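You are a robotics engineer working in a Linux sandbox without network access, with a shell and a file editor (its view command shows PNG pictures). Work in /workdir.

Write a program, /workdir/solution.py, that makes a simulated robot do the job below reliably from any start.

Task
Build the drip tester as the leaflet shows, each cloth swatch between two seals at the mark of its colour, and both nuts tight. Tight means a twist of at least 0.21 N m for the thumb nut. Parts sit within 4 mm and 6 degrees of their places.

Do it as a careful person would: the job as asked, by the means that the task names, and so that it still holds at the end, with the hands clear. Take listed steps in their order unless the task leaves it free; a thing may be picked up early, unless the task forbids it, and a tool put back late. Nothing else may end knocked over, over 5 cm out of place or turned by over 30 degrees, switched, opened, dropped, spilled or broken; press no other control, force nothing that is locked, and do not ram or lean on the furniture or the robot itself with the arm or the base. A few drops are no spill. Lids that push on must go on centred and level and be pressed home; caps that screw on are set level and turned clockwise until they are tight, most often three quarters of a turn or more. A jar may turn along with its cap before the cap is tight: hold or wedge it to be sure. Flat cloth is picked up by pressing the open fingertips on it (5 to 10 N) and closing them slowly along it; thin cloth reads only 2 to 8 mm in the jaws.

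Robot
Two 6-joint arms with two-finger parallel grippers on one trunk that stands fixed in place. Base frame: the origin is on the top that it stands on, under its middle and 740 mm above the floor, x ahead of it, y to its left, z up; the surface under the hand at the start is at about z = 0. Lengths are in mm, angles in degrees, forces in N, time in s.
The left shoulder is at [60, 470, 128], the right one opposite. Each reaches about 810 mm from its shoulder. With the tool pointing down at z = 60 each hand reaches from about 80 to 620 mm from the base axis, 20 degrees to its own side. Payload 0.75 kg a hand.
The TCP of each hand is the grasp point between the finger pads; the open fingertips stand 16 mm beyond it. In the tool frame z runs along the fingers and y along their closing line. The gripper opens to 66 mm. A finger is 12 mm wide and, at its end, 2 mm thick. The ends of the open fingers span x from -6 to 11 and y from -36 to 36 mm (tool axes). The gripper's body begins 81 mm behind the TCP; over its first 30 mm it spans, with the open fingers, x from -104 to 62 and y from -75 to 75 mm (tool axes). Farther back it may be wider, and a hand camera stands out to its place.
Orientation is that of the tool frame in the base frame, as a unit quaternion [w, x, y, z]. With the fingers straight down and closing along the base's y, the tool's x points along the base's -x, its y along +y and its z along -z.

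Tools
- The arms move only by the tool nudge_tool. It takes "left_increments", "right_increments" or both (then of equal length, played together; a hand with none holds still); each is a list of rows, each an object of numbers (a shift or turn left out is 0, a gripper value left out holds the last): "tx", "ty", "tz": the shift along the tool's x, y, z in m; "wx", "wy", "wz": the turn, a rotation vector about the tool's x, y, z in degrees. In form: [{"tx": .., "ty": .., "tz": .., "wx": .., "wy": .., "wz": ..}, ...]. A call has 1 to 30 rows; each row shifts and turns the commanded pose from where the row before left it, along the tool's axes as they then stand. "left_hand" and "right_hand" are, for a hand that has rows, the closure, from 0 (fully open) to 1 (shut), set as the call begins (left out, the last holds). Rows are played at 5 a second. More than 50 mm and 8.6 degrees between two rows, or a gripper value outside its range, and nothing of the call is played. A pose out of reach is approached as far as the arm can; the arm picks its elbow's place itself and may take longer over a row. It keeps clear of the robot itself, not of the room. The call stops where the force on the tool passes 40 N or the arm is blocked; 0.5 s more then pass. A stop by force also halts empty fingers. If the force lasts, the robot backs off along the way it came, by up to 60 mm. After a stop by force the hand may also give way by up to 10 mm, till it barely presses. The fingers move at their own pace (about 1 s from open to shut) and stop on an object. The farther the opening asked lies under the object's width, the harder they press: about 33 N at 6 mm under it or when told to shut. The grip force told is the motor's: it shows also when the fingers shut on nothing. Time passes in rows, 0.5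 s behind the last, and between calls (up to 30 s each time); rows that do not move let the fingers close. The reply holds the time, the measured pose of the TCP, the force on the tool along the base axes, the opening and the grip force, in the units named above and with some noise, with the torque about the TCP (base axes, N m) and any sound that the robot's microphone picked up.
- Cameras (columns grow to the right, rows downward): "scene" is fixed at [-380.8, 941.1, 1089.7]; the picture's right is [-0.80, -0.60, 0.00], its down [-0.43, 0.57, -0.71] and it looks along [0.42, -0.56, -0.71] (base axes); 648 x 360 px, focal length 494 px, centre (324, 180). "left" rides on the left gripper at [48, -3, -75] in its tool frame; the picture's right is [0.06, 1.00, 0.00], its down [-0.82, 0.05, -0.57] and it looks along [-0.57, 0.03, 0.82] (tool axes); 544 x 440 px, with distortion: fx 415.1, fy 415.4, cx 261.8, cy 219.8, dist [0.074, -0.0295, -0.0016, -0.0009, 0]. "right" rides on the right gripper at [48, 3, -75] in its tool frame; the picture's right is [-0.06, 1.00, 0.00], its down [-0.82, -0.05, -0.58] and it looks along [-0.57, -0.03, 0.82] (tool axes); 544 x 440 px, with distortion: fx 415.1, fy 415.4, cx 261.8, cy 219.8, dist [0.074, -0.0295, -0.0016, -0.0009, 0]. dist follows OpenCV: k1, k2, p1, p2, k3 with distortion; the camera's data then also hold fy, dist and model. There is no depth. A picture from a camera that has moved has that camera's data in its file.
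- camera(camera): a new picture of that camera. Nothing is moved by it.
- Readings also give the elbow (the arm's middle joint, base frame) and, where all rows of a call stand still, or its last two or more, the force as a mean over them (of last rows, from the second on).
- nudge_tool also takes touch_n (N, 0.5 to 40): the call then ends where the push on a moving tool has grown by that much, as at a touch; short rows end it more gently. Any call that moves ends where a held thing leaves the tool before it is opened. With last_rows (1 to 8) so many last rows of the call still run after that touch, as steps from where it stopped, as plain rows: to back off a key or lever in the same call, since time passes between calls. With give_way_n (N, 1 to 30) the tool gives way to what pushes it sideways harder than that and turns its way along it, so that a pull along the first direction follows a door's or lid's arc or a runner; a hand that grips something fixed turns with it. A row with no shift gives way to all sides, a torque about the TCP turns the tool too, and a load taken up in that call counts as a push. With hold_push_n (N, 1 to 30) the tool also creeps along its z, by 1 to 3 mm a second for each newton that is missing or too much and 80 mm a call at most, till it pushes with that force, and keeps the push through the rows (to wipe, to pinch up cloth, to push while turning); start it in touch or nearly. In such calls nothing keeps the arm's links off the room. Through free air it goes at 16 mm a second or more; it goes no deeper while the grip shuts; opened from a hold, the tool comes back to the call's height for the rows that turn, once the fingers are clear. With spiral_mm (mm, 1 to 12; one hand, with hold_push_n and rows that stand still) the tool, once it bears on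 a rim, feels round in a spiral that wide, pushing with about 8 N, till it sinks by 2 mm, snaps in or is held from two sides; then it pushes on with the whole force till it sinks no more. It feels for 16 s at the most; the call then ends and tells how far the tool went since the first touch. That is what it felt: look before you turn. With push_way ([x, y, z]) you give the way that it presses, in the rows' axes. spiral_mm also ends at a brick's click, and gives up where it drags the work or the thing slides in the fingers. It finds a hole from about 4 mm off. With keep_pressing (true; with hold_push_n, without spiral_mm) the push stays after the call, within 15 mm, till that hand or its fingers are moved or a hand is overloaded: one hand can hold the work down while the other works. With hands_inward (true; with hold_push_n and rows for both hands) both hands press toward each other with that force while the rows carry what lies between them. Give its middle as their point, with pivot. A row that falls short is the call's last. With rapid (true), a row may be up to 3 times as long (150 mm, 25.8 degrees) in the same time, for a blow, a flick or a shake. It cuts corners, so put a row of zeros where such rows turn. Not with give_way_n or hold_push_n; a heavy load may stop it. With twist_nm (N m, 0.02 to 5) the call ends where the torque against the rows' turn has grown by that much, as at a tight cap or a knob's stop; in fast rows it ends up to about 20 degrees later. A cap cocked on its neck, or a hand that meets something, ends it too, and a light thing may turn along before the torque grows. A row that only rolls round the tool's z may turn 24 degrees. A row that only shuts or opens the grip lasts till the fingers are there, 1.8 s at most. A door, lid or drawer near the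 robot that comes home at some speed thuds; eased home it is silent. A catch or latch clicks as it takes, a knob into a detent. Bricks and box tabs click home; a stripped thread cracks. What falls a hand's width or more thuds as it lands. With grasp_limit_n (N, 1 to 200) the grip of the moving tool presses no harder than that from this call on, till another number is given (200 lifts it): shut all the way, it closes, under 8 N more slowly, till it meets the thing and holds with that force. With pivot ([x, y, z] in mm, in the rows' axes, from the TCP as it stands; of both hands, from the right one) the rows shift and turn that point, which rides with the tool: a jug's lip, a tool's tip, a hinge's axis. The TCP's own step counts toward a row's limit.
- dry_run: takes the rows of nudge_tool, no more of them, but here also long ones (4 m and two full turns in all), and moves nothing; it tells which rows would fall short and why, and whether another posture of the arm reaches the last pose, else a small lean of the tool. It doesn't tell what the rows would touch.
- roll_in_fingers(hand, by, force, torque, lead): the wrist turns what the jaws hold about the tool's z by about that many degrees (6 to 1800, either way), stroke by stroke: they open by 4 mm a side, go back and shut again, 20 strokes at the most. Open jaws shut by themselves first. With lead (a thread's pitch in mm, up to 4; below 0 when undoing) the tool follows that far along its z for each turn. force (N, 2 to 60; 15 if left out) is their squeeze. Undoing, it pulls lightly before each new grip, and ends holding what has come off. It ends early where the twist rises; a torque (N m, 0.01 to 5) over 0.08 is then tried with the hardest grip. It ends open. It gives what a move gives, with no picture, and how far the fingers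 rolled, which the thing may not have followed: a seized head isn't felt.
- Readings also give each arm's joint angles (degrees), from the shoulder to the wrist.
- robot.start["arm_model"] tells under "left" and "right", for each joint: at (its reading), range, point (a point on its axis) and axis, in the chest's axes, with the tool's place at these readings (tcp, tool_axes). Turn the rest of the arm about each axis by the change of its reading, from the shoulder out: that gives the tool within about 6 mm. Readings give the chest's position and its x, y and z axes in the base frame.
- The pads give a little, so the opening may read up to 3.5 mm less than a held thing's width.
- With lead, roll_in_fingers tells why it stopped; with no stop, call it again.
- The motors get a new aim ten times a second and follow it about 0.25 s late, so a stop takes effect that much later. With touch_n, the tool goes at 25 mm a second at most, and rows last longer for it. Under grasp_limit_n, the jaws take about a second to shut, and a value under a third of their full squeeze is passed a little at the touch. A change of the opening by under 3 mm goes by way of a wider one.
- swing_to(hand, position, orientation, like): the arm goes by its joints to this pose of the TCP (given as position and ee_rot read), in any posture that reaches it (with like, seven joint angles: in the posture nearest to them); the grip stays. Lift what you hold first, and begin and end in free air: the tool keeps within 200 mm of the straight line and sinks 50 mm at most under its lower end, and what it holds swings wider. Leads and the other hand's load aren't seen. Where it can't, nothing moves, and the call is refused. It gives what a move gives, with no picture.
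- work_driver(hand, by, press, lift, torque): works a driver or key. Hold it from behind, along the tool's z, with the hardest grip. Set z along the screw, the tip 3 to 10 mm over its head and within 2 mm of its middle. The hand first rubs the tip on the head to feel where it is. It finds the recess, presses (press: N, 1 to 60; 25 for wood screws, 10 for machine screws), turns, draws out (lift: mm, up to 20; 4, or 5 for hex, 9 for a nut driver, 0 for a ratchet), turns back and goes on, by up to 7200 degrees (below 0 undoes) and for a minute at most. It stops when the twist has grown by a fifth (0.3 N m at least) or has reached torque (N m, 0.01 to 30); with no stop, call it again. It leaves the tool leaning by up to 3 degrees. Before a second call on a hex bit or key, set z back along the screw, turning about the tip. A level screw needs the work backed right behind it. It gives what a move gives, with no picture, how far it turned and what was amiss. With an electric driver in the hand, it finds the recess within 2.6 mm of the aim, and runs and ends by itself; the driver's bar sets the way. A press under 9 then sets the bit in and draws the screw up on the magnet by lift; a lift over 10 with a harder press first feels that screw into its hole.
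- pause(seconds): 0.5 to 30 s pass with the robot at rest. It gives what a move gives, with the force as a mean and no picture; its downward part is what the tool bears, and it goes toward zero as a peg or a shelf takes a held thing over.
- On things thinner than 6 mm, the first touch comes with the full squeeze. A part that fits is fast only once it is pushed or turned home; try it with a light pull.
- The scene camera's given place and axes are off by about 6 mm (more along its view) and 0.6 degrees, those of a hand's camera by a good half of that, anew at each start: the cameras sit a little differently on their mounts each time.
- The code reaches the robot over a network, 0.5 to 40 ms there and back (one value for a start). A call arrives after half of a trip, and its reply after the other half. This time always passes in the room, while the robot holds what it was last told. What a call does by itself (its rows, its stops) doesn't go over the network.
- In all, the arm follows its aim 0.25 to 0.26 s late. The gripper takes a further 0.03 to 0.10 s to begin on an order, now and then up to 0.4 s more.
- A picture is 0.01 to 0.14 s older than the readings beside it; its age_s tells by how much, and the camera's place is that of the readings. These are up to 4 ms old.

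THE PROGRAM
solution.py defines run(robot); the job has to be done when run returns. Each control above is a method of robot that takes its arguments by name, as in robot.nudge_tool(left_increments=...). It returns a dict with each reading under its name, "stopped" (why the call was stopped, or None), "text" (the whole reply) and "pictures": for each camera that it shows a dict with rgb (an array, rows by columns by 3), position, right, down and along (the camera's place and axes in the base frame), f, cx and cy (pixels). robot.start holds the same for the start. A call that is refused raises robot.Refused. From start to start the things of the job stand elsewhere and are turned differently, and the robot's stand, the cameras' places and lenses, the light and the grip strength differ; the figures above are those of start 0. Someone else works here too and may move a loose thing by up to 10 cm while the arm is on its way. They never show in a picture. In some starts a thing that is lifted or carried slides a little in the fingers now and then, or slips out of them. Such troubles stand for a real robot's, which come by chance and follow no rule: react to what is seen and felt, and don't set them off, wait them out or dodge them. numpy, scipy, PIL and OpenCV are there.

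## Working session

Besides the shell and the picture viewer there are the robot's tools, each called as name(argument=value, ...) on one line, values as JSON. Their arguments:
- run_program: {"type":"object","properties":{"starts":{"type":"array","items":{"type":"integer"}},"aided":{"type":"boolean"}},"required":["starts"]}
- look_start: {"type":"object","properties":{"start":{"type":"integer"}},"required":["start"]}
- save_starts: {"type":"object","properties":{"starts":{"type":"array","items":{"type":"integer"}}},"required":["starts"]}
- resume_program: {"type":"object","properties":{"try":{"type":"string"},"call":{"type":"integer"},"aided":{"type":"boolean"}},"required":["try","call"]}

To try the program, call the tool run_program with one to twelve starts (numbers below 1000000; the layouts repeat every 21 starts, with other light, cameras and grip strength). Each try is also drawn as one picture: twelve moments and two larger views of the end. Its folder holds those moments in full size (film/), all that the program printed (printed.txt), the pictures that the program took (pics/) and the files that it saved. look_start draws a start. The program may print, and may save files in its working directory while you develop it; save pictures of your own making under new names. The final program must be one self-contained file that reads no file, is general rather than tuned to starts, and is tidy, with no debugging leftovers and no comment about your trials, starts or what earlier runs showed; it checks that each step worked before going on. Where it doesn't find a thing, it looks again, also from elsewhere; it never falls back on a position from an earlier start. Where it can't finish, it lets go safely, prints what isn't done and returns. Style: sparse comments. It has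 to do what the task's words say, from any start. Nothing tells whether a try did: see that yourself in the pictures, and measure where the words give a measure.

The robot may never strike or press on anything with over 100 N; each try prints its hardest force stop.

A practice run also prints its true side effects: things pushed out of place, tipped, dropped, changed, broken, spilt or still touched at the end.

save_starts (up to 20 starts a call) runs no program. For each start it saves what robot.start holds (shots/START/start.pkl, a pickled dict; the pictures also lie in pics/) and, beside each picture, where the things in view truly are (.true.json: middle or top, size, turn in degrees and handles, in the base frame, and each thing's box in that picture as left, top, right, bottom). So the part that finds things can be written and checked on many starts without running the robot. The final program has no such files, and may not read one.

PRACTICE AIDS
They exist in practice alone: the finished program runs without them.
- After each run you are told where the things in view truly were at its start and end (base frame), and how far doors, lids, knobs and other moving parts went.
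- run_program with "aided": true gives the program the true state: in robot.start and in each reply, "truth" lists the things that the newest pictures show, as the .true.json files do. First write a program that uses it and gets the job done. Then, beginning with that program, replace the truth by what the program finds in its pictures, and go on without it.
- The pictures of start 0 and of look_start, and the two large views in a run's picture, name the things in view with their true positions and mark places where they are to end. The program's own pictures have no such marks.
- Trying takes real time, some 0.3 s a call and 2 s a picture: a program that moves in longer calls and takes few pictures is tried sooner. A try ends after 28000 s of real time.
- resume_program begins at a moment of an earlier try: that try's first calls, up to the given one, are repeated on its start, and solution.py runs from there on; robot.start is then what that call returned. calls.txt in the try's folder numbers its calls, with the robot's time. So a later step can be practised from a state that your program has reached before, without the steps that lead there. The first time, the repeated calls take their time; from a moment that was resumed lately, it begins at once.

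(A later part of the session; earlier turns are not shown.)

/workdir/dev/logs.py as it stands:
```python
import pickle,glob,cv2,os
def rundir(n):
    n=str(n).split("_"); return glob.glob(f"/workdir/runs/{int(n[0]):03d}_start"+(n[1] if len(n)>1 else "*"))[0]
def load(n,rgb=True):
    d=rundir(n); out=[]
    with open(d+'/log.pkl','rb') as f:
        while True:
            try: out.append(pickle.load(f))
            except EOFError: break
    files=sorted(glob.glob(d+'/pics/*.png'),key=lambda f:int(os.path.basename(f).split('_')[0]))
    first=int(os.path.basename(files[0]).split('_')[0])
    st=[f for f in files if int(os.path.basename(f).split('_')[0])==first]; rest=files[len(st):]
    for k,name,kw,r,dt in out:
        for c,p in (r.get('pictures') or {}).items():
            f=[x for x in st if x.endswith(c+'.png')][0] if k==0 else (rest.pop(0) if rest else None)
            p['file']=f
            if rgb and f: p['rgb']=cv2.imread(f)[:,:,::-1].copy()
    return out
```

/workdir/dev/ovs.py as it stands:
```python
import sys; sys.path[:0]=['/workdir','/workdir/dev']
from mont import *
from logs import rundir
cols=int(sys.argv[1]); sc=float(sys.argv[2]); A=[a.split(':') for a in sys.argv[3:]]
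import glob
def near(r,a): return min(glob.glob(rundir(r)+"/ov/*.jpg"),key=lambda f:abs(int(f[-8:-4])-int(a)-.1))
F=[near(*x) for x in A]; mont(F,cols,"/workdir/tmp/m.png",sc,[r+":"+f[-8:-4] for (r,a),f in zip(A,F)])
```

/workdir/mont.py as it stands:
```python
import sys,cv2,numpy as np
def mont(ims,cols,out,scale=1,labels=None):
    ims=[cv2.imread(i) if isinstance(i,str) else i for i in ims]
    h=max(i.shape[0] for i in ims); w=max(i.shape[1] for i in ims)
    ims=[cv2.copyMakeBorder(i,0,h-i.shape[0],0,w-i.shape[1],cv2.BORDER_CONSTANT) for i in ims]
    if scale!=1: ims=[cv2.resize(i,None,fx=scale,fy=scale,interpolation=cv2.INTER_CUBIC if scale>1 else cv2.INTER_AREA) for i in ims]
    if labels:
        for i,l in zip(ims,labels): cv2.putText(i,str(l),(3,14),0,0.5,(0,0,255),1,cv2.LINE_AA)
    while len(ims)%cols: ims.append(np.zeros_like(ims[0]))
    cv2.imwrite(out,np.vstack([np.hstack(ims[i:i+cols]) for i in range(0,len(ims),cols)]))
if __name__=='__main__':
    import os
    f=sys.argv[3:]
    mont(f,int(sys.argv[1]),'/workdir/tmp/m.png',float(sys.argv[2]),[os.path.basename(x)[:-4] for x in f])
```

```bash
cd /workdir; sed -n 1,604p src/h_job.py
```

```text
# --------------------------------------------------------------------- job

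SURVEY = [(400, 82), (400, 58), (400, 34), (400, 10), (400, -14), (150, -20), (150, 25), (150, 70)]
STROKE, TWIST, THREAD, PITCH = 163.0, 0.26, 8.0, 1.25
DRAG = [1, 1, 0, 0, 0, 0.4]  # how far a stroke on a nut may shift and turn the base
PATIENCE = 20


class Seat:
    """Where a thing belongs on its support, or on the table. It is guided over the last `depth` mm."""

    def __init__(self, kind, under, place, depth=0.0, play=2.0):
        self.kind, self.under, self.place, self.depth, self.play = kind, under, place, depth, play
        self.thing, self.done, self.guides = None, False, ()

    @property
    def support(self):
        return self.under.thing if isinstance(self.under, Seat) else self.under

    @property
    def pose(self):
        pose = self.support.pose @ self.place if self.support else self.place
        if self.guides:
            a, b = (apply(inv(pose) @ seat.thing.pose, seat.kind.height * UP) * [1, 1, 0] for seat in self.guides)
            pose = pose @ frame((a + b) / 2, rot_z(heading(b - a)))
        return pose

    def holds(self, thing):
        relative = inv(self.pose) @ thing.pose
        return (norm(relative[:2, 3]) < 3.5 and tipping(relative) < 7
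                and -5 < relative[2, 3] < 4 + THREAD * (self.kind is NUT))

    def take(self, thing):
        """From now on the thing is believed to sit here; a nut has yet to be screwed down."""
        tipped = tipping(self.place)
        turn = 0.3 * (tipped > 1 or not self.kind.round)
        if not self.support:
            thing.put(None, self.place @ inv(self.kind.resting(tipped)), self.kind.resting(self.kind.rest_near(tipped)),
                      [2, 2, 0, 0, 0, 6 * turn] + ASKEW * (not self.kind.at_rest(self.place)))
        elif self.support.kind is BLOCK:
            thing.put(None, self.pose, frame(), [2, 2, 1, 3, 3, 0])
        elif self.kind is NUT:
            thing.put(self.support, shifted(self.place, THREAD * UP), frame(), [0.4, 0.4, 3, 0.3, 0.3, 0])
        else:
            thing.put(self.support, self.place, frame(), np.array([0.7, 0.7, 0.3, 0.5, 0.5, turn]) * self.play)
        self.thing, self.done, thing.askew, thing.views = thing, self.kind is not NUT, False, []


def quarter_turns(pose):
    return round(tipping(pose) / 90)


def seats_at(kind, point, quarters):
    """Seats on the table for a thing that stands, lies on its side, or stands on its head.

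    A flat thing on its edge is only leant over till it settles on its foot by itself.
    """
    tipped = 90 * quarters or 42 * (not kind.round)
    yaws = [heading(shoulder - point) + flip for shoulder in SHOULDER.values() for flip in (0, 180)] if tipped % 180 else [0]
    return [Seat(kind, None, frame(point * [1, 1, 0], rot_z(yaw)) @ kind.resting(tipped)) for yaw in yaws]


def seats_on(under, kinds, x, z, entry, play):
    return [Seat(kind, under, frame([end * x, 0, z]), entry - z, play) for kind, end in zip(kinds, ENDS)]


def leaflet_steps(base):
    lower = seats_on(base, [LOWER], 0, FLOOR + 50, ROD_TOP, 1.7)
    upper = seats_on(base, [UPPER], 0, FLOOR + 84.5, ROD_TOP, 1.6)
    tubes = seats_on(upper[0], [TUBE] * 2, STATION, 10, 28, 1.3)
    yoke = seats_on(upper[0], [YOKE], 0, 120, 130, 1.0)
    yoke[0].guides = tubes
    return [seats_on(base, [SLEEVE] * 2, ROD, FLOOR, ROD_TOP, 1.3),
            seats_on(base, [CUP] * 2, STATION, FLOOR + 1, FLOOR + 5, 2.0),
            lower,
            seats_on(lower[0], [SEAL] * 2, STATION, 10, 29.7, 0.7),
            seats_on(lower[0], [BLUE_HOOP, ORANGE_HOOP], STATION, 18, 29.7, 0.7),
            seats_on(lower[0], [SEAL] * 2, STATION, 26, 29.7, 0.7),
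            upper,
            seats_on(base, [NUT] * 2, ROD, FLOOR + 95, ROD_TOP, 1.0),
            tubes,
            yoke,
            seats_on(yoke[0], [FUNNEL] * 2, STATION, 1.5, 17, 2.0)]


class Job:
    def __init__(self, robot):
        self.world, self.steps = World(), None
        self.arms = [Arm(robot, self.world.belief, name) for name in SIDE]
        self.working, self.view, self.slipped = None, None, None
        self.shunted, self.baffled = collections.Counter(), False

    # Moving and looking

    def rest_pose(self, arm, radius=300, inward=0, tilt=0):
        azimuth = SIDE[arm.name] * inward
        return tool_pose(SHOULDER[arm.name] * [1, 1, 0] + rot_z(azimuth) @ [radius, 0, 260], azimuth, tilt)

    def look(self, arm, eager=False):
        self.view = arm.picture()
        self.world.see(self.view, eager=eager)

    def travel(self, arm, pose, opening=OPEN):
        if self.working not in (arm, None):
            self.park()
        self.working = arm
        goal = arm.joints_for(pose)
        if goal is None:
            raise Trouble("out of reach")
        if not arm.aim_known:
            arm.renew_aim()
        arm.follow(route(arm, Room(self.world), goal), **({} if arm.held else arm.closure(opening)))

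    def park(self):
        if self.working:
            self.travel(self.working, self.rest_pose(self.working))
        self.working = None
        for arm in self.arms:
            arm.verdicts = {key: text for key, text in arm.verdicts.items() if "other arm" not in text}

    def survey(self):
        views = []
        for arm in self.arms:
            arm.renew_aim()
            arm.follow([inverse(arm.name, self.rest_pose(arm))])
        for arm in self.arms:
            taken = []
            for radius, inward in SURVEY:
                arm.follow([inverse(arm.name, self.rest_pose(arm, radius, inward, -13))])
                taken.append(arm.picture())
            arm.follow([inverse(arm.name, self.rest_pose(arm))])
            self.world.calibrate(arm, taken)
            views += taken
        postures = [arm.q for arm in self.arms]
        self.world.survey(views)
        for arm, q in zip(self.arms, postures):
            arm.q = q

    def examine(self, point, tried, eager=False):
        """Looks down on a point, from a pose unlike those already tried."""
        ways = []
        for arm, tilt, turn, height in itertools.product(self.arms, (0, -20, 20, 40), (0, -40, 40, -80, 80), (220, 290)):
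            rotation = tool_pose(point, heading(point - SHOULDER[arm.name]) + turn, tilt)[:3, :3]
            sight = rotation @ [-0.42, 0, 0.9]
            pose = frame(point + sight * (height - 0.5 * point[2]) / sight[2], rotation)
            cost = strain(arm.joints_for(pose))
            if cost is not None and all(norm(pose[:3, 3] - other[:3, 3]) > 60 for other in tried):
                cost += abs(tilt) / 20 + abs(turn) / 40 + height / 100 + (arm is not self.working) + 4 * bool(arm.held)
                ways.append((cost + 5 * self.world.hiding(apply(pose, MOUNT[arm.name][:3, 3]), point), arm, pose))
        room = Room(self.world)
        for _, arm, pose in sorted(ways, key=lambda way: way[0]):
            if room.admits(arm, pose, 30, arm.width) and arm.allowed(pose):
                tried.append(pose)
                try:
                    self.travel(arm, pose)
                except Trouble:
                    return self.recover()
                return self.look(arm, eager)

    def search(self, kinds, rounds):
        """Looks round where things of these kinds were last seen, then so many times all over the table."""
        gone = [thing for kind in kinds for thing in self.world.all_of(kind) if thing.lost]
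        places = [thing.pose[:3, 3] * [1, 1, 0] for thing in gone]
        points = [place + rot_z(turn) @ [far, 0, 0] for far, turn in
                  [(0, 0), (90, 0), (90, 120), (90, 240), (0, 0), (140, 60), (140, 180), (140, 300)] for place in places]
        grid = [np.array([x, y, 0.0]) for x in (60, 250, 440, 620) for y in range(-600, 601, 200)]
        grid.sort(key=lambda point: min([norm(point - place) for place in places] or [point[1]]))
        tried = []
        for number, point in enumerate([*points, *grid * rounds, None]):
            for thing in self.world.things:
                for _ in range(3):
                    if thing.kind in kinds and thing.doubtful:
                        self.examine(thing.centre, tried)
            if point is None or not set(kinds) & set(self.world.missing()):
                break
            for thing in gone:
                thing.askew = thing.askew or thing.lost and len(tried) > 3 and thing.kind.width > 0
            self.examine(point, tried, eager=number >= len(points) + len(grid))

    def peek(self, arm, hover, thing, tried):
        """Looks past what the hand holds at the thing under it."""
        room, ways = Room(self.world), []
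        for back, aside in itertools.product((0, 60, 120), (-70, 0, 70)):
            pose = shifted(hover, rot_z(heading(hover[:3, 0])) @ [back, aside, 5])
            if (back, aside) not in tried and room.admits(arm, pose, 15, arm.width) and arm.allowed(pose):
                insight = self.world.insight(self.view, arm.joints_for(pose), thing)
                ways.append((np.hypot(back, aside) / 10 - min(insight, 40), back, aside, pose))
        if ways:
            _, back, aside, pose = cheapest(ways)
            tried.append((back, aside))
            self.travel(arm, pose)
            self.look(arm)

    # Handling

    def pick(self, thing, transfer):
        arm, kind, thing.views = transfer.arm, thing.kind, []
        clear = overlap(kind, transfer.relative)

        def target(back):
            return backed(thing.pose @ frame(rotation=rot_z(transfer.turn)) @ inv(transfer.relative), back)

        planned = target(0)
        self.world.failed.append(planned)
        for move, back in ((lambda pose: self.travel(arm, pose, opening_for(transfer.width)), HOVER), (arm.straight, 8)):
            move(target(clear + back))
            self.look(arm)
            if thing.lost or norm(step_between(planned, target(0)) / np.repeat([18, 12], 3)) > 1:
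                raise Trouble(f"the {kind.name} is not where it was")
        arm.straight(target(clear + 2), stride=5)
        arm.settle(target(clear + 2), PAD, [1.8, 1.8, 4, 2, 2, 2])
        arm.straight(target(0), stride=8)
        arm.settle(target(0), PAD, [2, 2, 1.5, 2, 2, 2], tries=2)
        reached, relative = norm(arm.miss(target(0), PAD)[:3]) < 6, inv(arm.pose) @ thing.pose
        if reached:
            arm.jaws(0)
        if not (reached and arm.grips(transfer.width)):
            thing.set_loose(lost=True)
            raise Trouble(f"the fingers missed the {kind.name}")
        self.world.failed.pop()
        relative[1, 3] -= apply(relative @ inv(transfer.relative), PAD)[1]
        thing.put(arm, frame(PAD), frame(-PAD) @ relative, np.multiply([1, 0.3, 1, 1, 2, 1], 1 + thing.askew))
        arm.held, arm.span = thing, transfer.width
        for pose in Room(self.world).way_out(arm):
            arm.straight(pose)

    def place(self, arm, seat):
        thing, kind, support = arm.held, arm.held.kind, seat.support
        turn = seat_turn(arm, Room(self.world), seat)[1]
        if turn is None:
            raise Trouble(f"no way to set the {kind.name} down")
        start, offset, peeks = seat.pose, np.zeros(3), [(0, 0)]

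        def target(rise):
            return shifted(seat.pose @ frame(rotation=rot_z(turn)), rise * UP + offset) @ inv(thing.pose) @ arm.pose

        def check():
            if support and (support.root.lost or norm(seat.pose[:3, 3] - start[:3, 3]) > 20):
                raise Trouble(f"the {support.root.kind.name} is not where it was")

        self.travel(arm, target(seat.depth + LIFT))
        self.look(arm)
        check()
        hidden = support and ((support.root.agreement or 0) < 0.7 or self.world.insight(self.view, arm.q, support.root) < 6)
        across = 1.1 if support else 3
        tolerances = [across, across, 4, 1.5, 1.5, 8 if kind.round else across / (kind.high[0] * DEG)]
        entered = max(seat.depth - 8, -3)
        for attempt in range(7):
            if support and (attempt in (2, 5) or hidden and not attempt):
                arm.straight(target(seat.depth + LIFT))
                self.peek(arm, target(seat.depth + LIFT), support.root, peeks)
                check()
                self.travel(arm, target(seat.depth + LIFT))
            arm.straight(target(seat.depth + 11))
            self.look(arm)
            check()
            offset = rot_z(90 * attempt) @ [max(seat.play, 1.3) * (attempt > 2), 0, 0]
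            arm.straight(target(seat.depth + 4), stride=5)
            arm.settle(target(seat.depth + 4), arm.load[1][:3, 3], tolerances)
            log("  homed", arm.miss(target(seat.depth + 4), arm.load[1][:3, 3]).round(2))
            arm.straight(target(entered), stride=4, touching=True)
            log("  rise", apply(inv(seat.pose), thing.pose[:3, 3]), entered)
            if thing.pose[2, 3] - seat.pose[2, 3] < (max(entered + 5, 2.3) if support else 6):
                break
        else:
            self.world.failed.append(target(0))
            arm.straight(target(seat.depth + LIFT))
            raise Trouble(f"the {kind.name} does not go in")
        offset = np.zeros(3)
        if entered > -3 and kind is not NUT:
            arm.straight(target(-3), stride=10, touching=True)
            log("  deep", apply(inv(seat.pose), thing.pose[:3, 3]))
        self.release(arm, seat)

    def release(self, arm, seat):
        thing, clear = arm.held, overlap(*arm.load)
        arm.relax()
        arm.jaws(arm.span + 6)
        arm.held = None
        seat.take(thing)
        if seat.support and thing.kind is NUT:
            return self.screw_down(arm, seat)
        arm.straight(backed(arm.pose, clear + HOVER))
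        if tipping(seat.pose) > 30 and not thing.kind.round:
            thing.set_loose(lost=True)
        self.look(arm)

    def confirm(self, seat):
        """Checks by sight that a thing sits in its seat; if it doesn't, the seat is open again."""
        thing, tried = seat.thing, []
        for looks_left in (2, 1, 0):
            gone = thing.agreement is not None and thing.agreement < 0.3
            if not gone and seat.holds(thing):
                return
            if looks_left:
                self.examine(seat.pose[:3, 3], tried)
        thing.set_loose(lost=gone)
        seat.thing, seat.done = None, False
        raise Trouble(f"the {seat.kind.name} does not sit in its place")

    def screw_down(self, arm, seat):
        """Runs a nut down its rod in long strokes, then turns it slowly till it is tight."""
        nut, base, opening, ahead = seat.thing, seat.support, opening_for(NUT.width), SIDE[arm.name]

        def over(tips, yaw=None, x=0.0):
            yaw = heading(-arm.pose[:3, 0]) if yaw is None else yaw
            return tool_pose(apply(seat.pose, (16 + tips) * UP), yaw) @ frame([-x, 0, 0])

        def sight():
            before = seat.pose
            self.world.belief.loosen(base.slot, DRAG)
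            self.look(arm)
            log("  sight", (seat.pose - before)[:3, 3].round(1), apply(inv(arm.pose), nut.pose[:3, 3]).round(1), apply(inv(seat.pose), nut.pose[:3, 3]).round(1))
            if base.lost or norm((seat.pose - before)[:3, 3]) > 20:
                raise Trouble("the base is not where it was")

        def come_down(yaw, x):
            self.travel(arm, over(28, yaw, x), opening)
            sight()
            for tips, stride in ((17, 12), (4.5, 5)):
                arm.straight(over(tips, yaw, x), stride)
                arm.settle(over(tips, yaw, x), PAD, [1.5, 1.5, 1.5 + tips / 8, 1.5, 1.5, 9])

        def let_go(rise):
            arm.jaws(opening)
            arm.straight(shifted(arm.pose, rise * UP))

        outward = heading(seat.pose[:3, 3] - SHOULDER[arm.name])
        if norm(arm.miss(over(5.5), PAD)[:3]) > 25:
            come_down(outward, 0)
        arm.jaws(opening)
        for _ in range(14):
            arm.roll(-ahead * STROKE, 23.5, opening)
            sight()
            arm.settle(over(5.5, x=0.5), PAD, [1.8, 1.8, 2.5, 1.5, 1.5, 9])
            seated = arm.roll(ahead * STROKE, 23.5, 0, twist_nm=0.15)
            log("  stroke", seated, arm.q[5], arm.width, apply(inv(arm.pose), seat.pose[:3, 3]))
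            if not arm.grips(NUT.width):
                raise Trouble("the fingers missed the nut")
            rise = max(nut.pose[2, 3] - seat.pose[2, 3] - PITCH * STROKE / 180, 0) * (not seated)
            nut.put(base, shifted(seat.place, rise * UP), frame(), [0.4, 0.4, 1 + seated, 0.3, 0.3, 0])
            if seated:
                break
        for twist in np.linspace(TWIST, 0.22, 4):
            let_go(20)
            come_down(outward + 30, 2.5)
            tight = arm.roll(arm.aim[5] + ahead * 60, 3, 0, twist_nm=twist, pivot=[2.5, 0, 0]) and arm.grips(NUT.width)
            log("  tight", tight, twist, arm.q[5], arm.width, apply(inv(arm.pose), seat.pose[:3, 3]))
            if tight:
                break
        let_go(35)
        self.look(arm)
        if not tight:
            raise Trouble("the nut is not tight")
        seat.done = True

    def push(self, thing):
        """Pushes a thing that can't be gripped out of its corner; tells whether there was a way to."""
        for _, arm, start, shift in sorted(pushes(self.arms, self.world, thing), key=lambda way: way[0]):
            if arm.allowed(start) and arm.allowed(shifted(start, shift)):
                break
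        else:
            return False
        self.world.failed.append(start)
        planned = thing.centre
        self.travel(arm, shifted(start, 70 * UP))
        self.look(arm)
        if thing.lost or norm(thing.centre - planned) > 12:
            return True
        start = shifted(start, thing.centre - planned)
        arm.jaws(0)
        arm.straight(shifted(start, 30 * UP))
        arm.settle(shifted(start, 30 * UP), PAD, [2, 2, 2, 2, 2, 2])
        arm.straight(start, stride=6)
        thing.anchor = shifted(thing.anchor, shift)
        thing.set_loose(lost=True)
        self.slipped = thing
        arm.straight(shifted(start, shift), stride=6, touching=True)
        arm.straight(shifted(arm.pose, 40 * UP - 10 * shift / norm(shift)))
        return True

    def recover(self):
        """Finds out whether the hand still holds its thing, and gets it clear."""
        arm = self.working
        if arm is None:
            return
        if arm.held and not arm.grips(arm.span):
            arm.held.set_loose(lost=True)
            self.slipped, arm.held = arm.held, None
        if not arm.held:
            arm.jaws(arm.width + 10)
        if Room(self.world).clearance(arm, arm.pose, arm.q, arm.width, arm.load) < 15:
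            for pose in [backed(arm.pose, 45)] * (not arm.held) + [shifted(arm.pose, 30 * UP), backed(arm.pose, 20)]:
                with contextlib.suppress(Trouble):
                    return arm.straight(pose)

    # Choosing

    def loose(self, kind):
        return [thing for thing in self.world.all_of(kind) if not thing.lost and not thing.parent]

    def spots(self, thing, room, badness, count=5):
        """Free places to set a thing down, the best first."""
        kind, base = thing.kind, self.world.all_of(BASE)[0]
        turned = rot_z(0 if kind.round else heading(base.pose[:3, 0]))
        ranked = []
        for point in sorted((np.array([x, y, 0.0]) for x in range(60, 620, 20) for y in range(-600, 601, 20)), key=badness):
            place = frame(point, turned)
            gap = room.gap_around(kind, place) if self.world.on_table(apply(place, kind.shape.cloud), 30) else 0
            if gap > 12:
                ranked.append((badness(point) + 3 * max(0, 45 - gap), place))
            if len(ranked) == 20 * count:
                break
        places = []
        for _, place in sorted(ranked, key=lambda pair: pair[0]):
            if len(places) < count and all(norm(place[:3, 3] - other[:3, 3]) > 35 for other in places):
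                places.append(place)
        holes = [seat for block in self.loose(BLOCK) for seat in seats_on(block, [FUNNEL] * 2, STATION, 10.5, 26, 2.0)]
        wanted = kind is FUNNEL and (thing.parent or all(norm((seat.pose - thing.pose)[:3, 3]) > 8 for seat in holes))
        holes = [seat for seat in holes if wanted and room.gap_around(kind, seat.pose, above=30) > 5]
        turns = quarter_turns(thing.pose) * bool(kind.rests)
        tipped = [seat for quarters in range(kind.round or not turns, turns + 1) for place in places[:4]
                  for seat in seats_at(kind, place[:3, 3], quarters) if room.gap_around(kind, seat.pose) > 12]
        return holes + [Seat(kind, None, place) for place in places] + tipped

    def spots_near(self, thing, room, count=5):
        here = thing.pose[:3, 3]
        return self.spots(thing, room, lambda p: abs(norm(p - here) - 130) / 3
                          + abs(min(norm(p - shoulder) for shoulder in SHOULDER.values()) - 400) / 2, count)

    def ways_to(self, thing, seat, room):
        """Moves (cost, thing, transfer, seat) that take a thing to its seat or to a place on the way."""
        kind, tipped = thing.kind, tipping(thing.pose) > 30
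        way = functools.partial(best_transfer, self.arms, room, kind)
        transfer = way(thing.pose, seat)
        yield transfer.cost, thing, transfer, seat
        spots = self.spots(thing, room, lambda p: max(norm(p - s) for s in SHOULDER.values()) + max(0, 170 - norm(p)))
        spots += self.spots_near(thing, room) if tipped else []
        direct = transfer.cost
        for quarters in range(3):
            least, easiest = np.inf, direct
            for spot in spots:
                transfer = way(thing.pose, spot) if quarter_turns(spot.pose) == quarters else Transfer()
                if not transfer.arm:
                    continue
                if quarters:
                    righting = min(way(spot.pose, after).cost for after in seats_at(kind, spot.pose[:3, 3], quarters - 1))
                    worthwhile = quarters < quarter_turns(thing.pose) or righting < easiest - 4
                    onward = 3 + 2 * quarters + righting / 3 if worthwhile else np.inf
                else:
                    onward = min(way(spot.pose, seat).cost, 5 if tipped else np.inf) + 3 * (kind is FUNNEL and not spot.support)
                if onward < np.inf:
                    least, direct = min(least, transfer.cost + onward), min(direct, transfer.cost)
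                    yield 4 + transfer.cost / 2 + onward, thing, transfer, spot
            if least < 16:
                break

    def choose_top(self, thing, seat):
        """Either end of a lying thing with like ends will do for its top; takes the handier one."""
        offsets, costs = [thing.offset, thing.offset @ frame(thing.kind.height * UP, rot_y(180))], []
        for thing.offset in offsets:
            costs.append(cheapest(self.ways_to(thing, seat, Room(self.world, [thing])))[0])
        thing.offset = offsets[np.argmin(costs)]

    def next_move(self, seats):
        """The thing to take, how, and where to: its seat, a place on the way, or out of another's way."""
        base = self.world.all_of(BASE)[0]
        options = [(thing, seat) for seat in seats for thing in self.loose(seat.kind)]
        options = [(thing, seat) for thing, seat in options if shadow_gap(BASE, base.pose, thing.pose[None, :3, 3]) < 10] or options
        for thing, seat in dict(options).items():
            if thing.kind in REVERSIBLE and tipping(thing.pose) > 60:
                self.choose_top(thing, seat)
        ways = [self.ways_to(thing, seat, Room(self.world, [thing])) for thing, seat in options]
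        best = cheapest([next(way) for way in ways])
        if best[0] > 9:
            best = cheapest([best, *itertools.chain(*ways)])
        if best[0] < 16:
            return best[1:]
        hindrances = []
        for (thing, seat), kind in itertools.product(options, KINDS):
            for other in self.loose(kind) if kind.width else ():
                gap = min(shadow_gap(thing.kind, pose, apply(other.pose, kind.shape.cloud)) for pose in (thing.pose, seat.pose))
                if other is not thing and gap < 30 + kind.height / 2 and self.shunted[other] < 2:
                    cost = cheapest(self.ways_to(thing, seat, Room(self.world, [thing, other])))[0]
                    hindrances.append((min(cost, 40) + gap / 20, other))
        for cost, other in sorted(hindrances, key=lambda pair: pair[0]):
            room = Room(self.world, [other])
            for spot in self.spots_near(other, room) if cost + 5 < best[0] else ():
                transfer = best_transfer(self.arms, room, other.kind, other.pose, spot)
                if transfer.arm:
                    self.shunted[other] += 1
                    return other, transfer, spot
        if best[0] < np.inf:
            return best[1:]
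        self.dislodge([other for cost, other in hindrances if cost < 16] + list(dict(options)))
        raise Trouble(f"the {seats[0].kind.name} can't be got at")

    def dislodge(self, things):
        """Takes a better look at things that can't be got at or, if that was done last time, pushes one."""
        self.baffled = not self.baffled
        if self.baffled or not any(self.push(thing) for thing in things):
            tried = []
            for thing in 2 * things:
                self.examine(thing.centre, tried)

    def put_down(self, arm, seats):
        """Takes what a hand holds to one of the seats, or else to a free place."""
        room = Room(self.world)
        own = [seat for seat in seats if seat.kind is arm.held.kind and not seat.thing]
        cost, seat = cheapest([(np.inf, None)] + [(seat_turn(arm, room, seat)[0], seat) for seat in own])
        if cost == np.inf:
            spots = [spot for spot in self.spots_near(arm.held, room, 25) if seats or not spot.support]
            cost, seat = cheapest([(seat_turn(arm, room, spot)[0] + k / 4, spot) for k, spot in enumerate(spots)])
        self.place(arm, seat)

    def find(self, kind):
        self.search([kind], rounds=0 if self.loose(kind) else 2)
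        if not self.loose(kind):
            raise Defeat(f"no {kind.name} is to be found")

    def review(self, step):
        """After a fall, finds what has fallen and checks that it has upset nothing."""
        kind, self.slipped = self.slipped.kind, None
        self.search([kind], rounds=0)
        below = [] if any(seat.thing for seat in step) else self.steps[self.steps.index(step) - 1]
        for seat in below + step:
            if seat.done and seat.kind is not NUT:
                self.examine(seat.pose[:3, 3], [])
                self.confirm(seat)

    def advance(self, step, afresh):
        """Makes one move toward filling the seats of a step."""
        self.find(BASE)
        seats = self.world.seats = [seat for seat in step if not seat.done]
        if self.slipped:
            return self.review(step)
        for arm in self.arms:
            if arm.held:
                return self.put_down(arm, [] if afresh else seats)
        for seat in seats:
            if seat.thing:
                self.examine(seat.pose[:3, 3], [])
                self.confirm(seat)
                return self.screw_down(min(self.arms, key=lambda arm: norm(seat.pose[:3, 3] - SHOULDER[arm.name])), seat)
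        for kind in dict.fromkeys(seat.kind for seat in seats):
            self.find(kind)
        for seat in seats:
            for thing in filter(seat.holds, self.loose(seat.kind)):
                return seat.take(thing)
        thing, transfer, seat = self.next_move(seats)
        self.pick(thing, transfer)
        self.place(transfer.arm, seat)

    def build(self):
        if not self.steps:
            self.survey()
            self.search([kind for kind in KINDS if kind is not BLOCK], rounds=2)
            self.find(BASE)
            self.steps = leaflet_steps(self.loose(BASE)[0])
        moves, troubles = collections.Counter(), collections.defaultdict(list)
        while undone := [number for number, step in enumerate(self.steps) if not all(seat.done for seat in step)]:
            number, step = undone[0], self.steps[undone[0]]
            moves[number] += 1
            if moves[number] > PATIENCE:
                raise Defeat("; ".join(dict.fromkeys(troubles[number])) or "too many moves")
            try:
                self.advance(step, afresh=len(troubles[number]) % 2 == 0)
                for seat in step:
                    if seat.done and seat.kind is not NUT:
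                        self.confirm(seat)
            except MISHAPS as trouble:
                print(f"Trying again: {trouble}.")
                troubles[number].append(str(trouble))
                self.recover()

    def withdraw(self):
        """Sets down whatever is held, and takes the hands out of the way."""
        for _ in range(4):
            try:
                for arm in self.arms:
                    if arm.held:
                        self.put_down(arm, [])
                return self.park()
            except MISHAPS:
                self.recover()
        for arm in self.arms:
            if arm.held:
                lowest = apply(arm.held.pose, arm.held.kind.shape.points)[:, 2].min()
                with contextlib.suppress(Trouble):
                    arm.straight(shifted(arm.pose, -lowest * UP), stride=4, touching=True, touch_n=6)
                arm.jaws(OPEN)
                arm.held = None
                self.recover()


def run(robot):
    job = Job(robot)
    try:
        job.build()
    except (Defeat, *MISHAPS) as reason:
        undone = [seat.kind.name for step in job.steps or () for seat in step if not seat.done]
        print(f"Not finished: {reason}. Still to be built in: {', '.join(undone) or 'all parts'}.")
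    job.withdraw()
```

```bash
cd /workdir; awk '$1>=129 && $1<=195' runs/031_start133/trace.txt | cut -c1-170 | head -90; echo; grep -E "TROUBLE|DROP" runs/031_start134/trace.txt | cut -c1-170 | head -20
```

```text
 129   jaws 0 -> 0.0 
 129 DROP white plate 7 9 [257. 152. 153.]
 129 TROUBLE the white plate slipped out of the fingers
 129 PRINT Trying again: the white plate slipped out of the fingers. 
 129  recover
 130   jaws 10.0 -> 9.8 
 130  review
 130  examine
 132   l to [202.9 239.5 220. ] miss [ 0.  -0.1 -2.1  0.4  0.3 -0.1] F [ 2. -1.  0.]
 133   FOUND white plate [(array([340., 176.,  28.]), 'tip 3', '0.77', 1)]
 133   look base:0.89 cup:1.00 cup:1.00 slee:1.00 slee:1.00  B [259.  150.6]
 133  examine
 134   l to [276.2 241.7 242.7] miss [-2.6 -1.2  0.4 -0.2 -0.  -0.5] F [-1.  1. -1.]
 135   FOUND white plate [(array([338., 176.,  28.]), 'tip 18', '0.92', 2)]
 135   look base:0.99 cup:1.00 cup:1.00  B [259.  150.6]
 135  examine
 136   l to [248. 268. 312.] miss [ 1.2 -1.4 -0.3 -0.2 -0.1  0.2] F [ 1.  0. -1.]
 137   FOUND white plate [(array([339., 176.,  28.]), 'tip 21', '0.88', 3)]
 137   look base:0.98 cup:1.00 cup:1.00 slee:1.00  B [259.  150.8]
 137  examine
 138   l to [201.  271.7 227.2] miss [-0.1 -0.3 -1.1  0.2  0.3  0. ] F [ 1. -1.  1.]
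 139   look base:0.99 cup:1.00 cup:1.00 slee:1.00 slee:1.00  B [259.1 150.7]
 139  examine
 140   l to [211.3 197.5 227.2] miss [ 1.3  2.4 -0.8  0.3 -0.1 -0.3] F [-1.  2. -1.]
 141   look base:0.95 cup:1.00 cup:0.89 slee:1.00  B [259.1 150.7]
 153 MOVE t=211 real=402 white plate [339. 176.  28.] tip 20 left cost 12.6 tilt 10 turn 180  -> table [ 60. 200.   0.]
 153  pick
 154   l to [308.2 149.8 102. ] miss [ 1.5 -1.3  0.7 -0.1 -0.1  0.2] F [ 0. -1.  0.]
 155   look base:0.98 yoke:0.57 whit:0.62 cup:1.00 slee:0.93  B [259.  150.7]
 156   l to [315.1 145.   81.4] miss [-0.4  1.6 -1.3  0.1 -0.1  0.2] F [-2.  2.  0.]
 157   look base:0.94 yoke:0.54 whit:0.61 slee:0.87  B [259.  150.7]
 158   l to [316.9 143.7  75.7] miss [ 0.2  1.1 -1.1  0.2 -0.2  0.2] F [-1. -2.  1.]
 159   l to [328.  136.7  44.8] miss [ 1.6 -1.9  1.1 -0.3 -0.3 -0. ] F [-1.  2. -0.]
 160   l to [328.  136.7  44.8] miss [-0.9 -0.6  0.7 -0.   0.2 -0.1] F [-0.  1.  1.]
 161   jaws 0 -> 55.5 
 162   l to [329.2 137.2  69.1] miss [ 0.6 -2.   3.3 -0.6 -0.4 -0.4] F [-0. -0. -4.]
 162  place
 164   l to [ 60.5 160.5  42.7] miss [-0.7  0.2 -1.9 -0.   0.  -0.4] F [-1.  3.  8.]
 165   look whit:0.64 oran:0.86 held [-0.24  0.16  1.14  0.23  0.04  0.09] B [259.  150.6]
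 166   l to [ 60.3 160.9  29.8] miss [ -0.2   8.1 -12.7   2.3   0.   -0.3] F [-0. 10. 34.]
 167   look whit:0.62 oran:0.94 held [-0.45  0.19 -0.09  0.4   1.93 -0.03] B [259.  150.6]
 168   l to [ 60.2 161.3  21.5] miss [-0.2 10.5 -9.7  2.3 -0.  -0.1] F [ 0.  1. 26.]
 169   l to [ 60.2 161.3  21.5] miss [-0.1  9.5 -7.9  2.2  0.1  0.2] F [ 1. -2. 28.]
 170   l to [ 60.2 161.3  21.5] miss [-0.2  9.5 -7.6  2.3  0.1  0.2] F [ 2. -6. 28.]
 171   l to [ 60.2 161.3  21.5] miss [-0.8  0.5  2.8  0.3 -0.  -0.2] F [ 0. -7. 22.]
 171   homed [-0.71  0.56  3.03  0.27 -0.01 -0.19]
 172 TROUBLE the left arm was stopped: stopped in row 3 (left hand): the force on the tool passed its limit at 48 N (the readings are from after the stop); the commanded 
 172 PRINT Trying again: the left arm was stopped: stopped in row 3 (left hand): the force on the tool passed its limit at 48 N (the readings are from after the stop); th
 172  recover
 173   l to [ 60.8 160.8  48.7] miss [-0.  -1.  -0.3 -0.2  0.   0.3] F [-1. -1. -4.]
 173  put_down
 173  place
 173 TROUBLE no way to set the white plate down
 173 PRINT Trying again: no way to set the white plate down. 
 173  recover
 173  put_down
 173  place
 175   l to [259.2 111.9 169.5] miss [  5.  -11.2  23.7  -3.5  -2.    0.1] F [-1.  4.  0.]
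 176   look yoke:0.33 whit:0.05 teal:0.33 tube:0.33 held [-0.45  0.19 -0.09  0.4   1.94 -0.03] B [259.  150.6]
 177   l to [259.2 111.9 169.5] miss [ 3.9 -4.4 11.8 -1.9 -1.   0. ] F [-0. -0. -3.]
 177  peek
 179   l to [329.2 112.6 174.5] miss [ 2.5 -2.7  9.5 -1.6 -1.2 -0.1] F [-2.  2. -3.]
 180   look base:0.17? whit:0.07 tube:0.51 held [-0.45  0.19 -0.09  0.4   1.94 -0.03] B [259.  150.6]
 180 TROUBLE the base is not where it was
 180 PRINT Trying again: the base is not where it was. 
 180  recover
 180  examine
 181  park
 182   l to [360. 470. 260.] miss [ 4.5 -0.2  4.3 -0.3 -1.1  0.1] F [ 2.  0. -1.]
 183   r to [191.8 -59.  220. ] miss [ 1.6  2.  -1.9 -0.3  0.   0. ] F [ 0. -2. -0.]
 184   FOUND base [(array([259., 151.,   0.]), 'tip 0', '0.92', 0)]
 184   look base:0.92 seal:0.46  B [258.9 150.6]
 184  put_down
 184  place
 184 TROUBLE no way to set the white plate down
 184 PRINT Trying again: no way to set the white plate down. 
 184  recover
 185   jaws 75.7 -> 65.7 
 185  put_down
 185  place
 185  park
 186   r to [ 360. -470.  260.] miss [-3.   0.3 -1.1 -0.1  0.1 -0.3] F [ 2. -1.  1.]
 187   l to [259.1 111.9 169.5] miss [ 2.4 -0.9  7.9 -1.1 -0.8  0.4] F [-0. -1. -1.]
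 188   look base:0.00 yoke:0.14? whit:0.07 teal:0.36 tube:0.12 nut:0.03? slee:0.00 held [-0.45  0.19 -0.09  0.4   1.94 -0.03] B [258.9 150.6]
 189   l to [259.1 111.9 169.5] miss [-1.2  1.8 -5.   0.5  0.5  0.1] F [-0. -1. -3.]
 189  peek
 190   l to [329.1 112.6 174.5] miss [ 1.1 -1.7  4.1 -0.6 -0.6  0. ] F [-1.  2. -2.]
 191   look base:0.09? whit:0.00 tube:0.45 held [-0.45  0.19 -0.09  0.4   1.94 -0.03] B [258.9 150.6]
 191 TROUBLE the base is not where it was
 191 PRINT Trying again: the base is not where it was. 

  50 DROP sleeve 4 18 [522. 375. 165.]
  50 TROUBLE the sleeve slipped out of the fingers
 521 TROUBLE the left arm was stopped: stopped in row 1 (left hand): the force on the tool passed its limit at 47 N (the readings are from after the stop); the commanded 
 627 TROUBLE the yoke is not where it was
```

View /workdir/runs/031_start133/film.png

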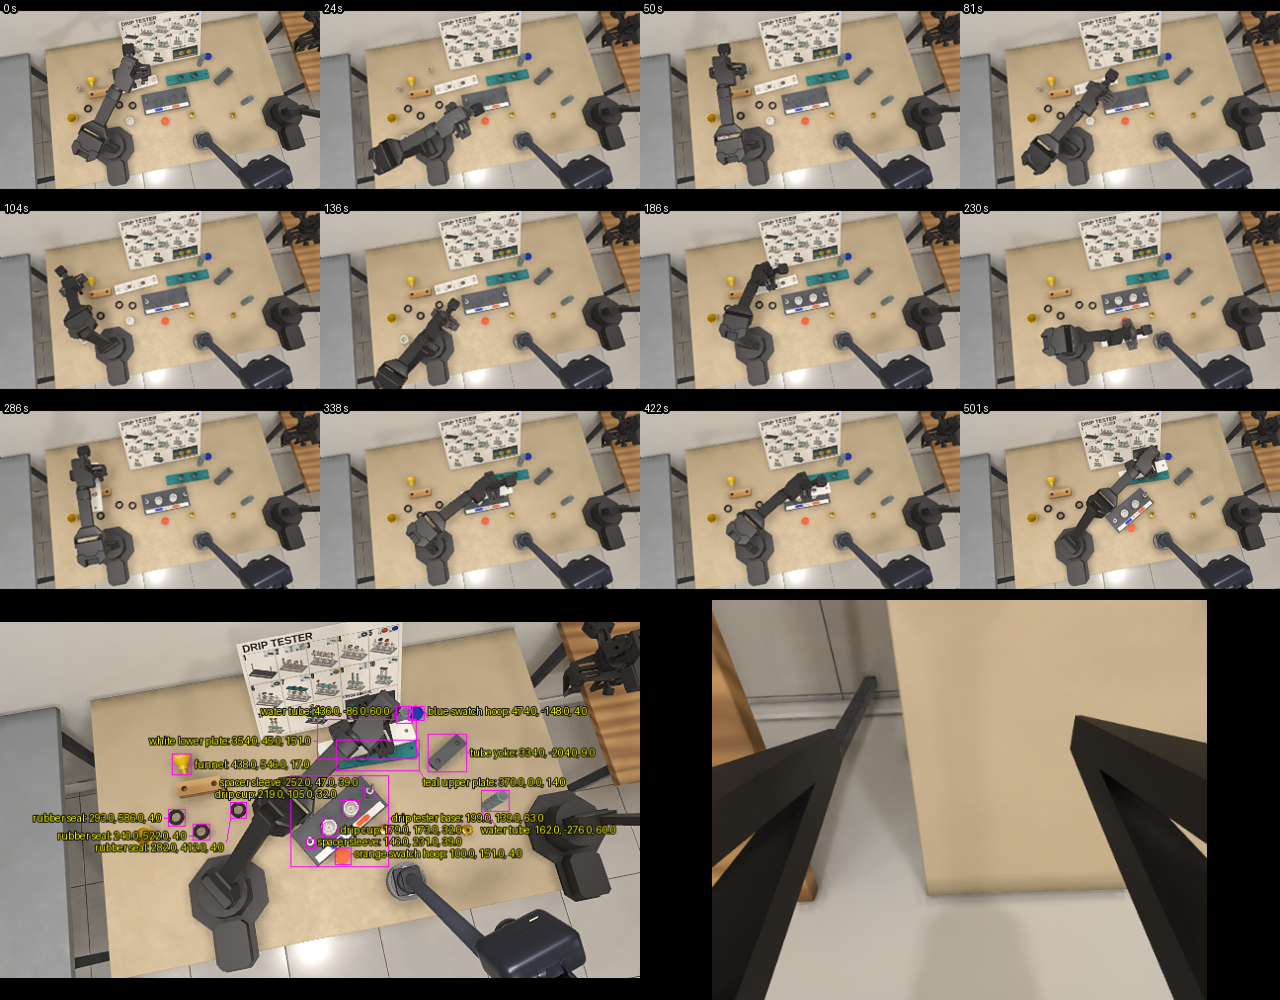

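```bash
cd /workdir/dev; export OMP_NUM_THREADS=1 OPENBLAS_NUM_THREADS=1; python ovs.py 3 0.75 31_133:133 31_133:135 31_133:137 31_133:157 31_133:165 31_133:176; cd ..; awk '$1>=505 && $1<=530' runs/031_start134/trace.txt | cut -c1-220 | head -50
```

```text
 506   look base:0.77 teal:1.00 nut:0.69  B [274.1 107.5]
 506   sight [-0.8  0.3  0. ] [ 0.8 -1.1 20.2] [-0.1 -0.2  1. ]
 507   stroke True -67.82683223663005 28.5 [-0.18 -0.19 21.01]
 508   jaws 42 -> 42.2 
 509   l to [285.  213.7 149.4] miss [ 1.6  0.1  2.   0.1 -0.3  0.1] F [ 0. -1. -2.]
 511   l to [287.4 212.8 152.4] miss [ 7.7  3.7  7.  -1.1 -0.3  1.1] F [-1.  1.  0.]
 512   look base:0.79 teal:0.80 nut:0.67  B [274. 108.]
 512   sight [-0.4  0.5  0. ] [-3.6  5.3 35.7] [0.2 0.1 0.5]
 513   l to [287.  213.3 141.4] miss [ 8.6  6.2  1.2 -0.5  0.2  1.4] F [-4.  1. 12.]
 514   l to [287.  213.3 141.4] miss [ 5.5  5.8  1.1 -0.1  0.4  1.2] F [-1. -2.  1.]
 515   l to [287.  213.3 141.4] miss [ 4.2  5.3 -0.5  0.2  0.7  1. ] F [ 1. -0. -0.]
 516   l to [287.  213.3 141.4] miss [4.9 6.1 1.1 0.2 0.4 1.3] F [-2. -0.  3.]
 517   l to [287.  213.3 128.9] miss [  4.9   6.2 -11.2   0.9   1.1   1.2] F [-4.  2. 24.]
 518   l to [287.  213.3 128.9] miss [  4.9   6.1 -11.2   0.9   1.2   1.3] F [-7.  5. 28.]
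 519   l to [287.  213.3 128.9] miss [  4.9   6.3 -11.1   0.8   1.4   1.2] F [-6.  4. 37.]
 520   l to [287.  213.3 128.9] miss [  4.9   6.2 -11.2   0.8   1.5   1.3] F [-6.  3. 36.]
 521 TROUBLE the left arm was stopped: stopped in row 1 (left hand): the force on the tool passed its limit at 47 N (the readings are from after the stop); the commanded pose is now the measured one
 521 PRINT Trying again: the left arm was stopped: stopped in row 1 (left hand): the force on the tool passed its limit at 47 N (the readings are from after the stop); the commanded pose is now the measured one. 
 521  recover
 522   jaws 42.5 -> 42.1 
 523   l to [282.  211.3 185.9] miss [ 1.6 -2.9 -0.  -0.8 -0.4 -0.2] F [-0.  1. -1.]
 523  examine
 525   l to [233.6 272.2 274.2] miss [ 1.4  2.4  6.6 -1.2 -0.6  0.6] F [ 0. -0. -1.]
 526   look base:0.82 teal:0.91 nut:0.61 nut:0.89  B [274.  108.4]
 526  screw_down
 527   l to [284.8 214.4 152.4] miss [ 6.1 -4.  10.9 -1.4 -1.   0.8] F [-0.  0.  2.]
 528   look base:0.87 teal:0.81 nut:0.78  B [274.  108.4]
 528   sight [ 0.2 -0.  -0. ] [-8.2  2.1 32.1] [0.2 0.2 0.3]
 529   l to [285.  214.4 141.4] miss [ 0.3  2.2  4.4 -0.3  0.3 -0.1] F [-1.  1. -2.]
 530   l to [285.  214.4 141.4] miss [ 1.   1.5 -1.2 -0.3  0.4  0.1] F [-0.  0. -1.]
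```

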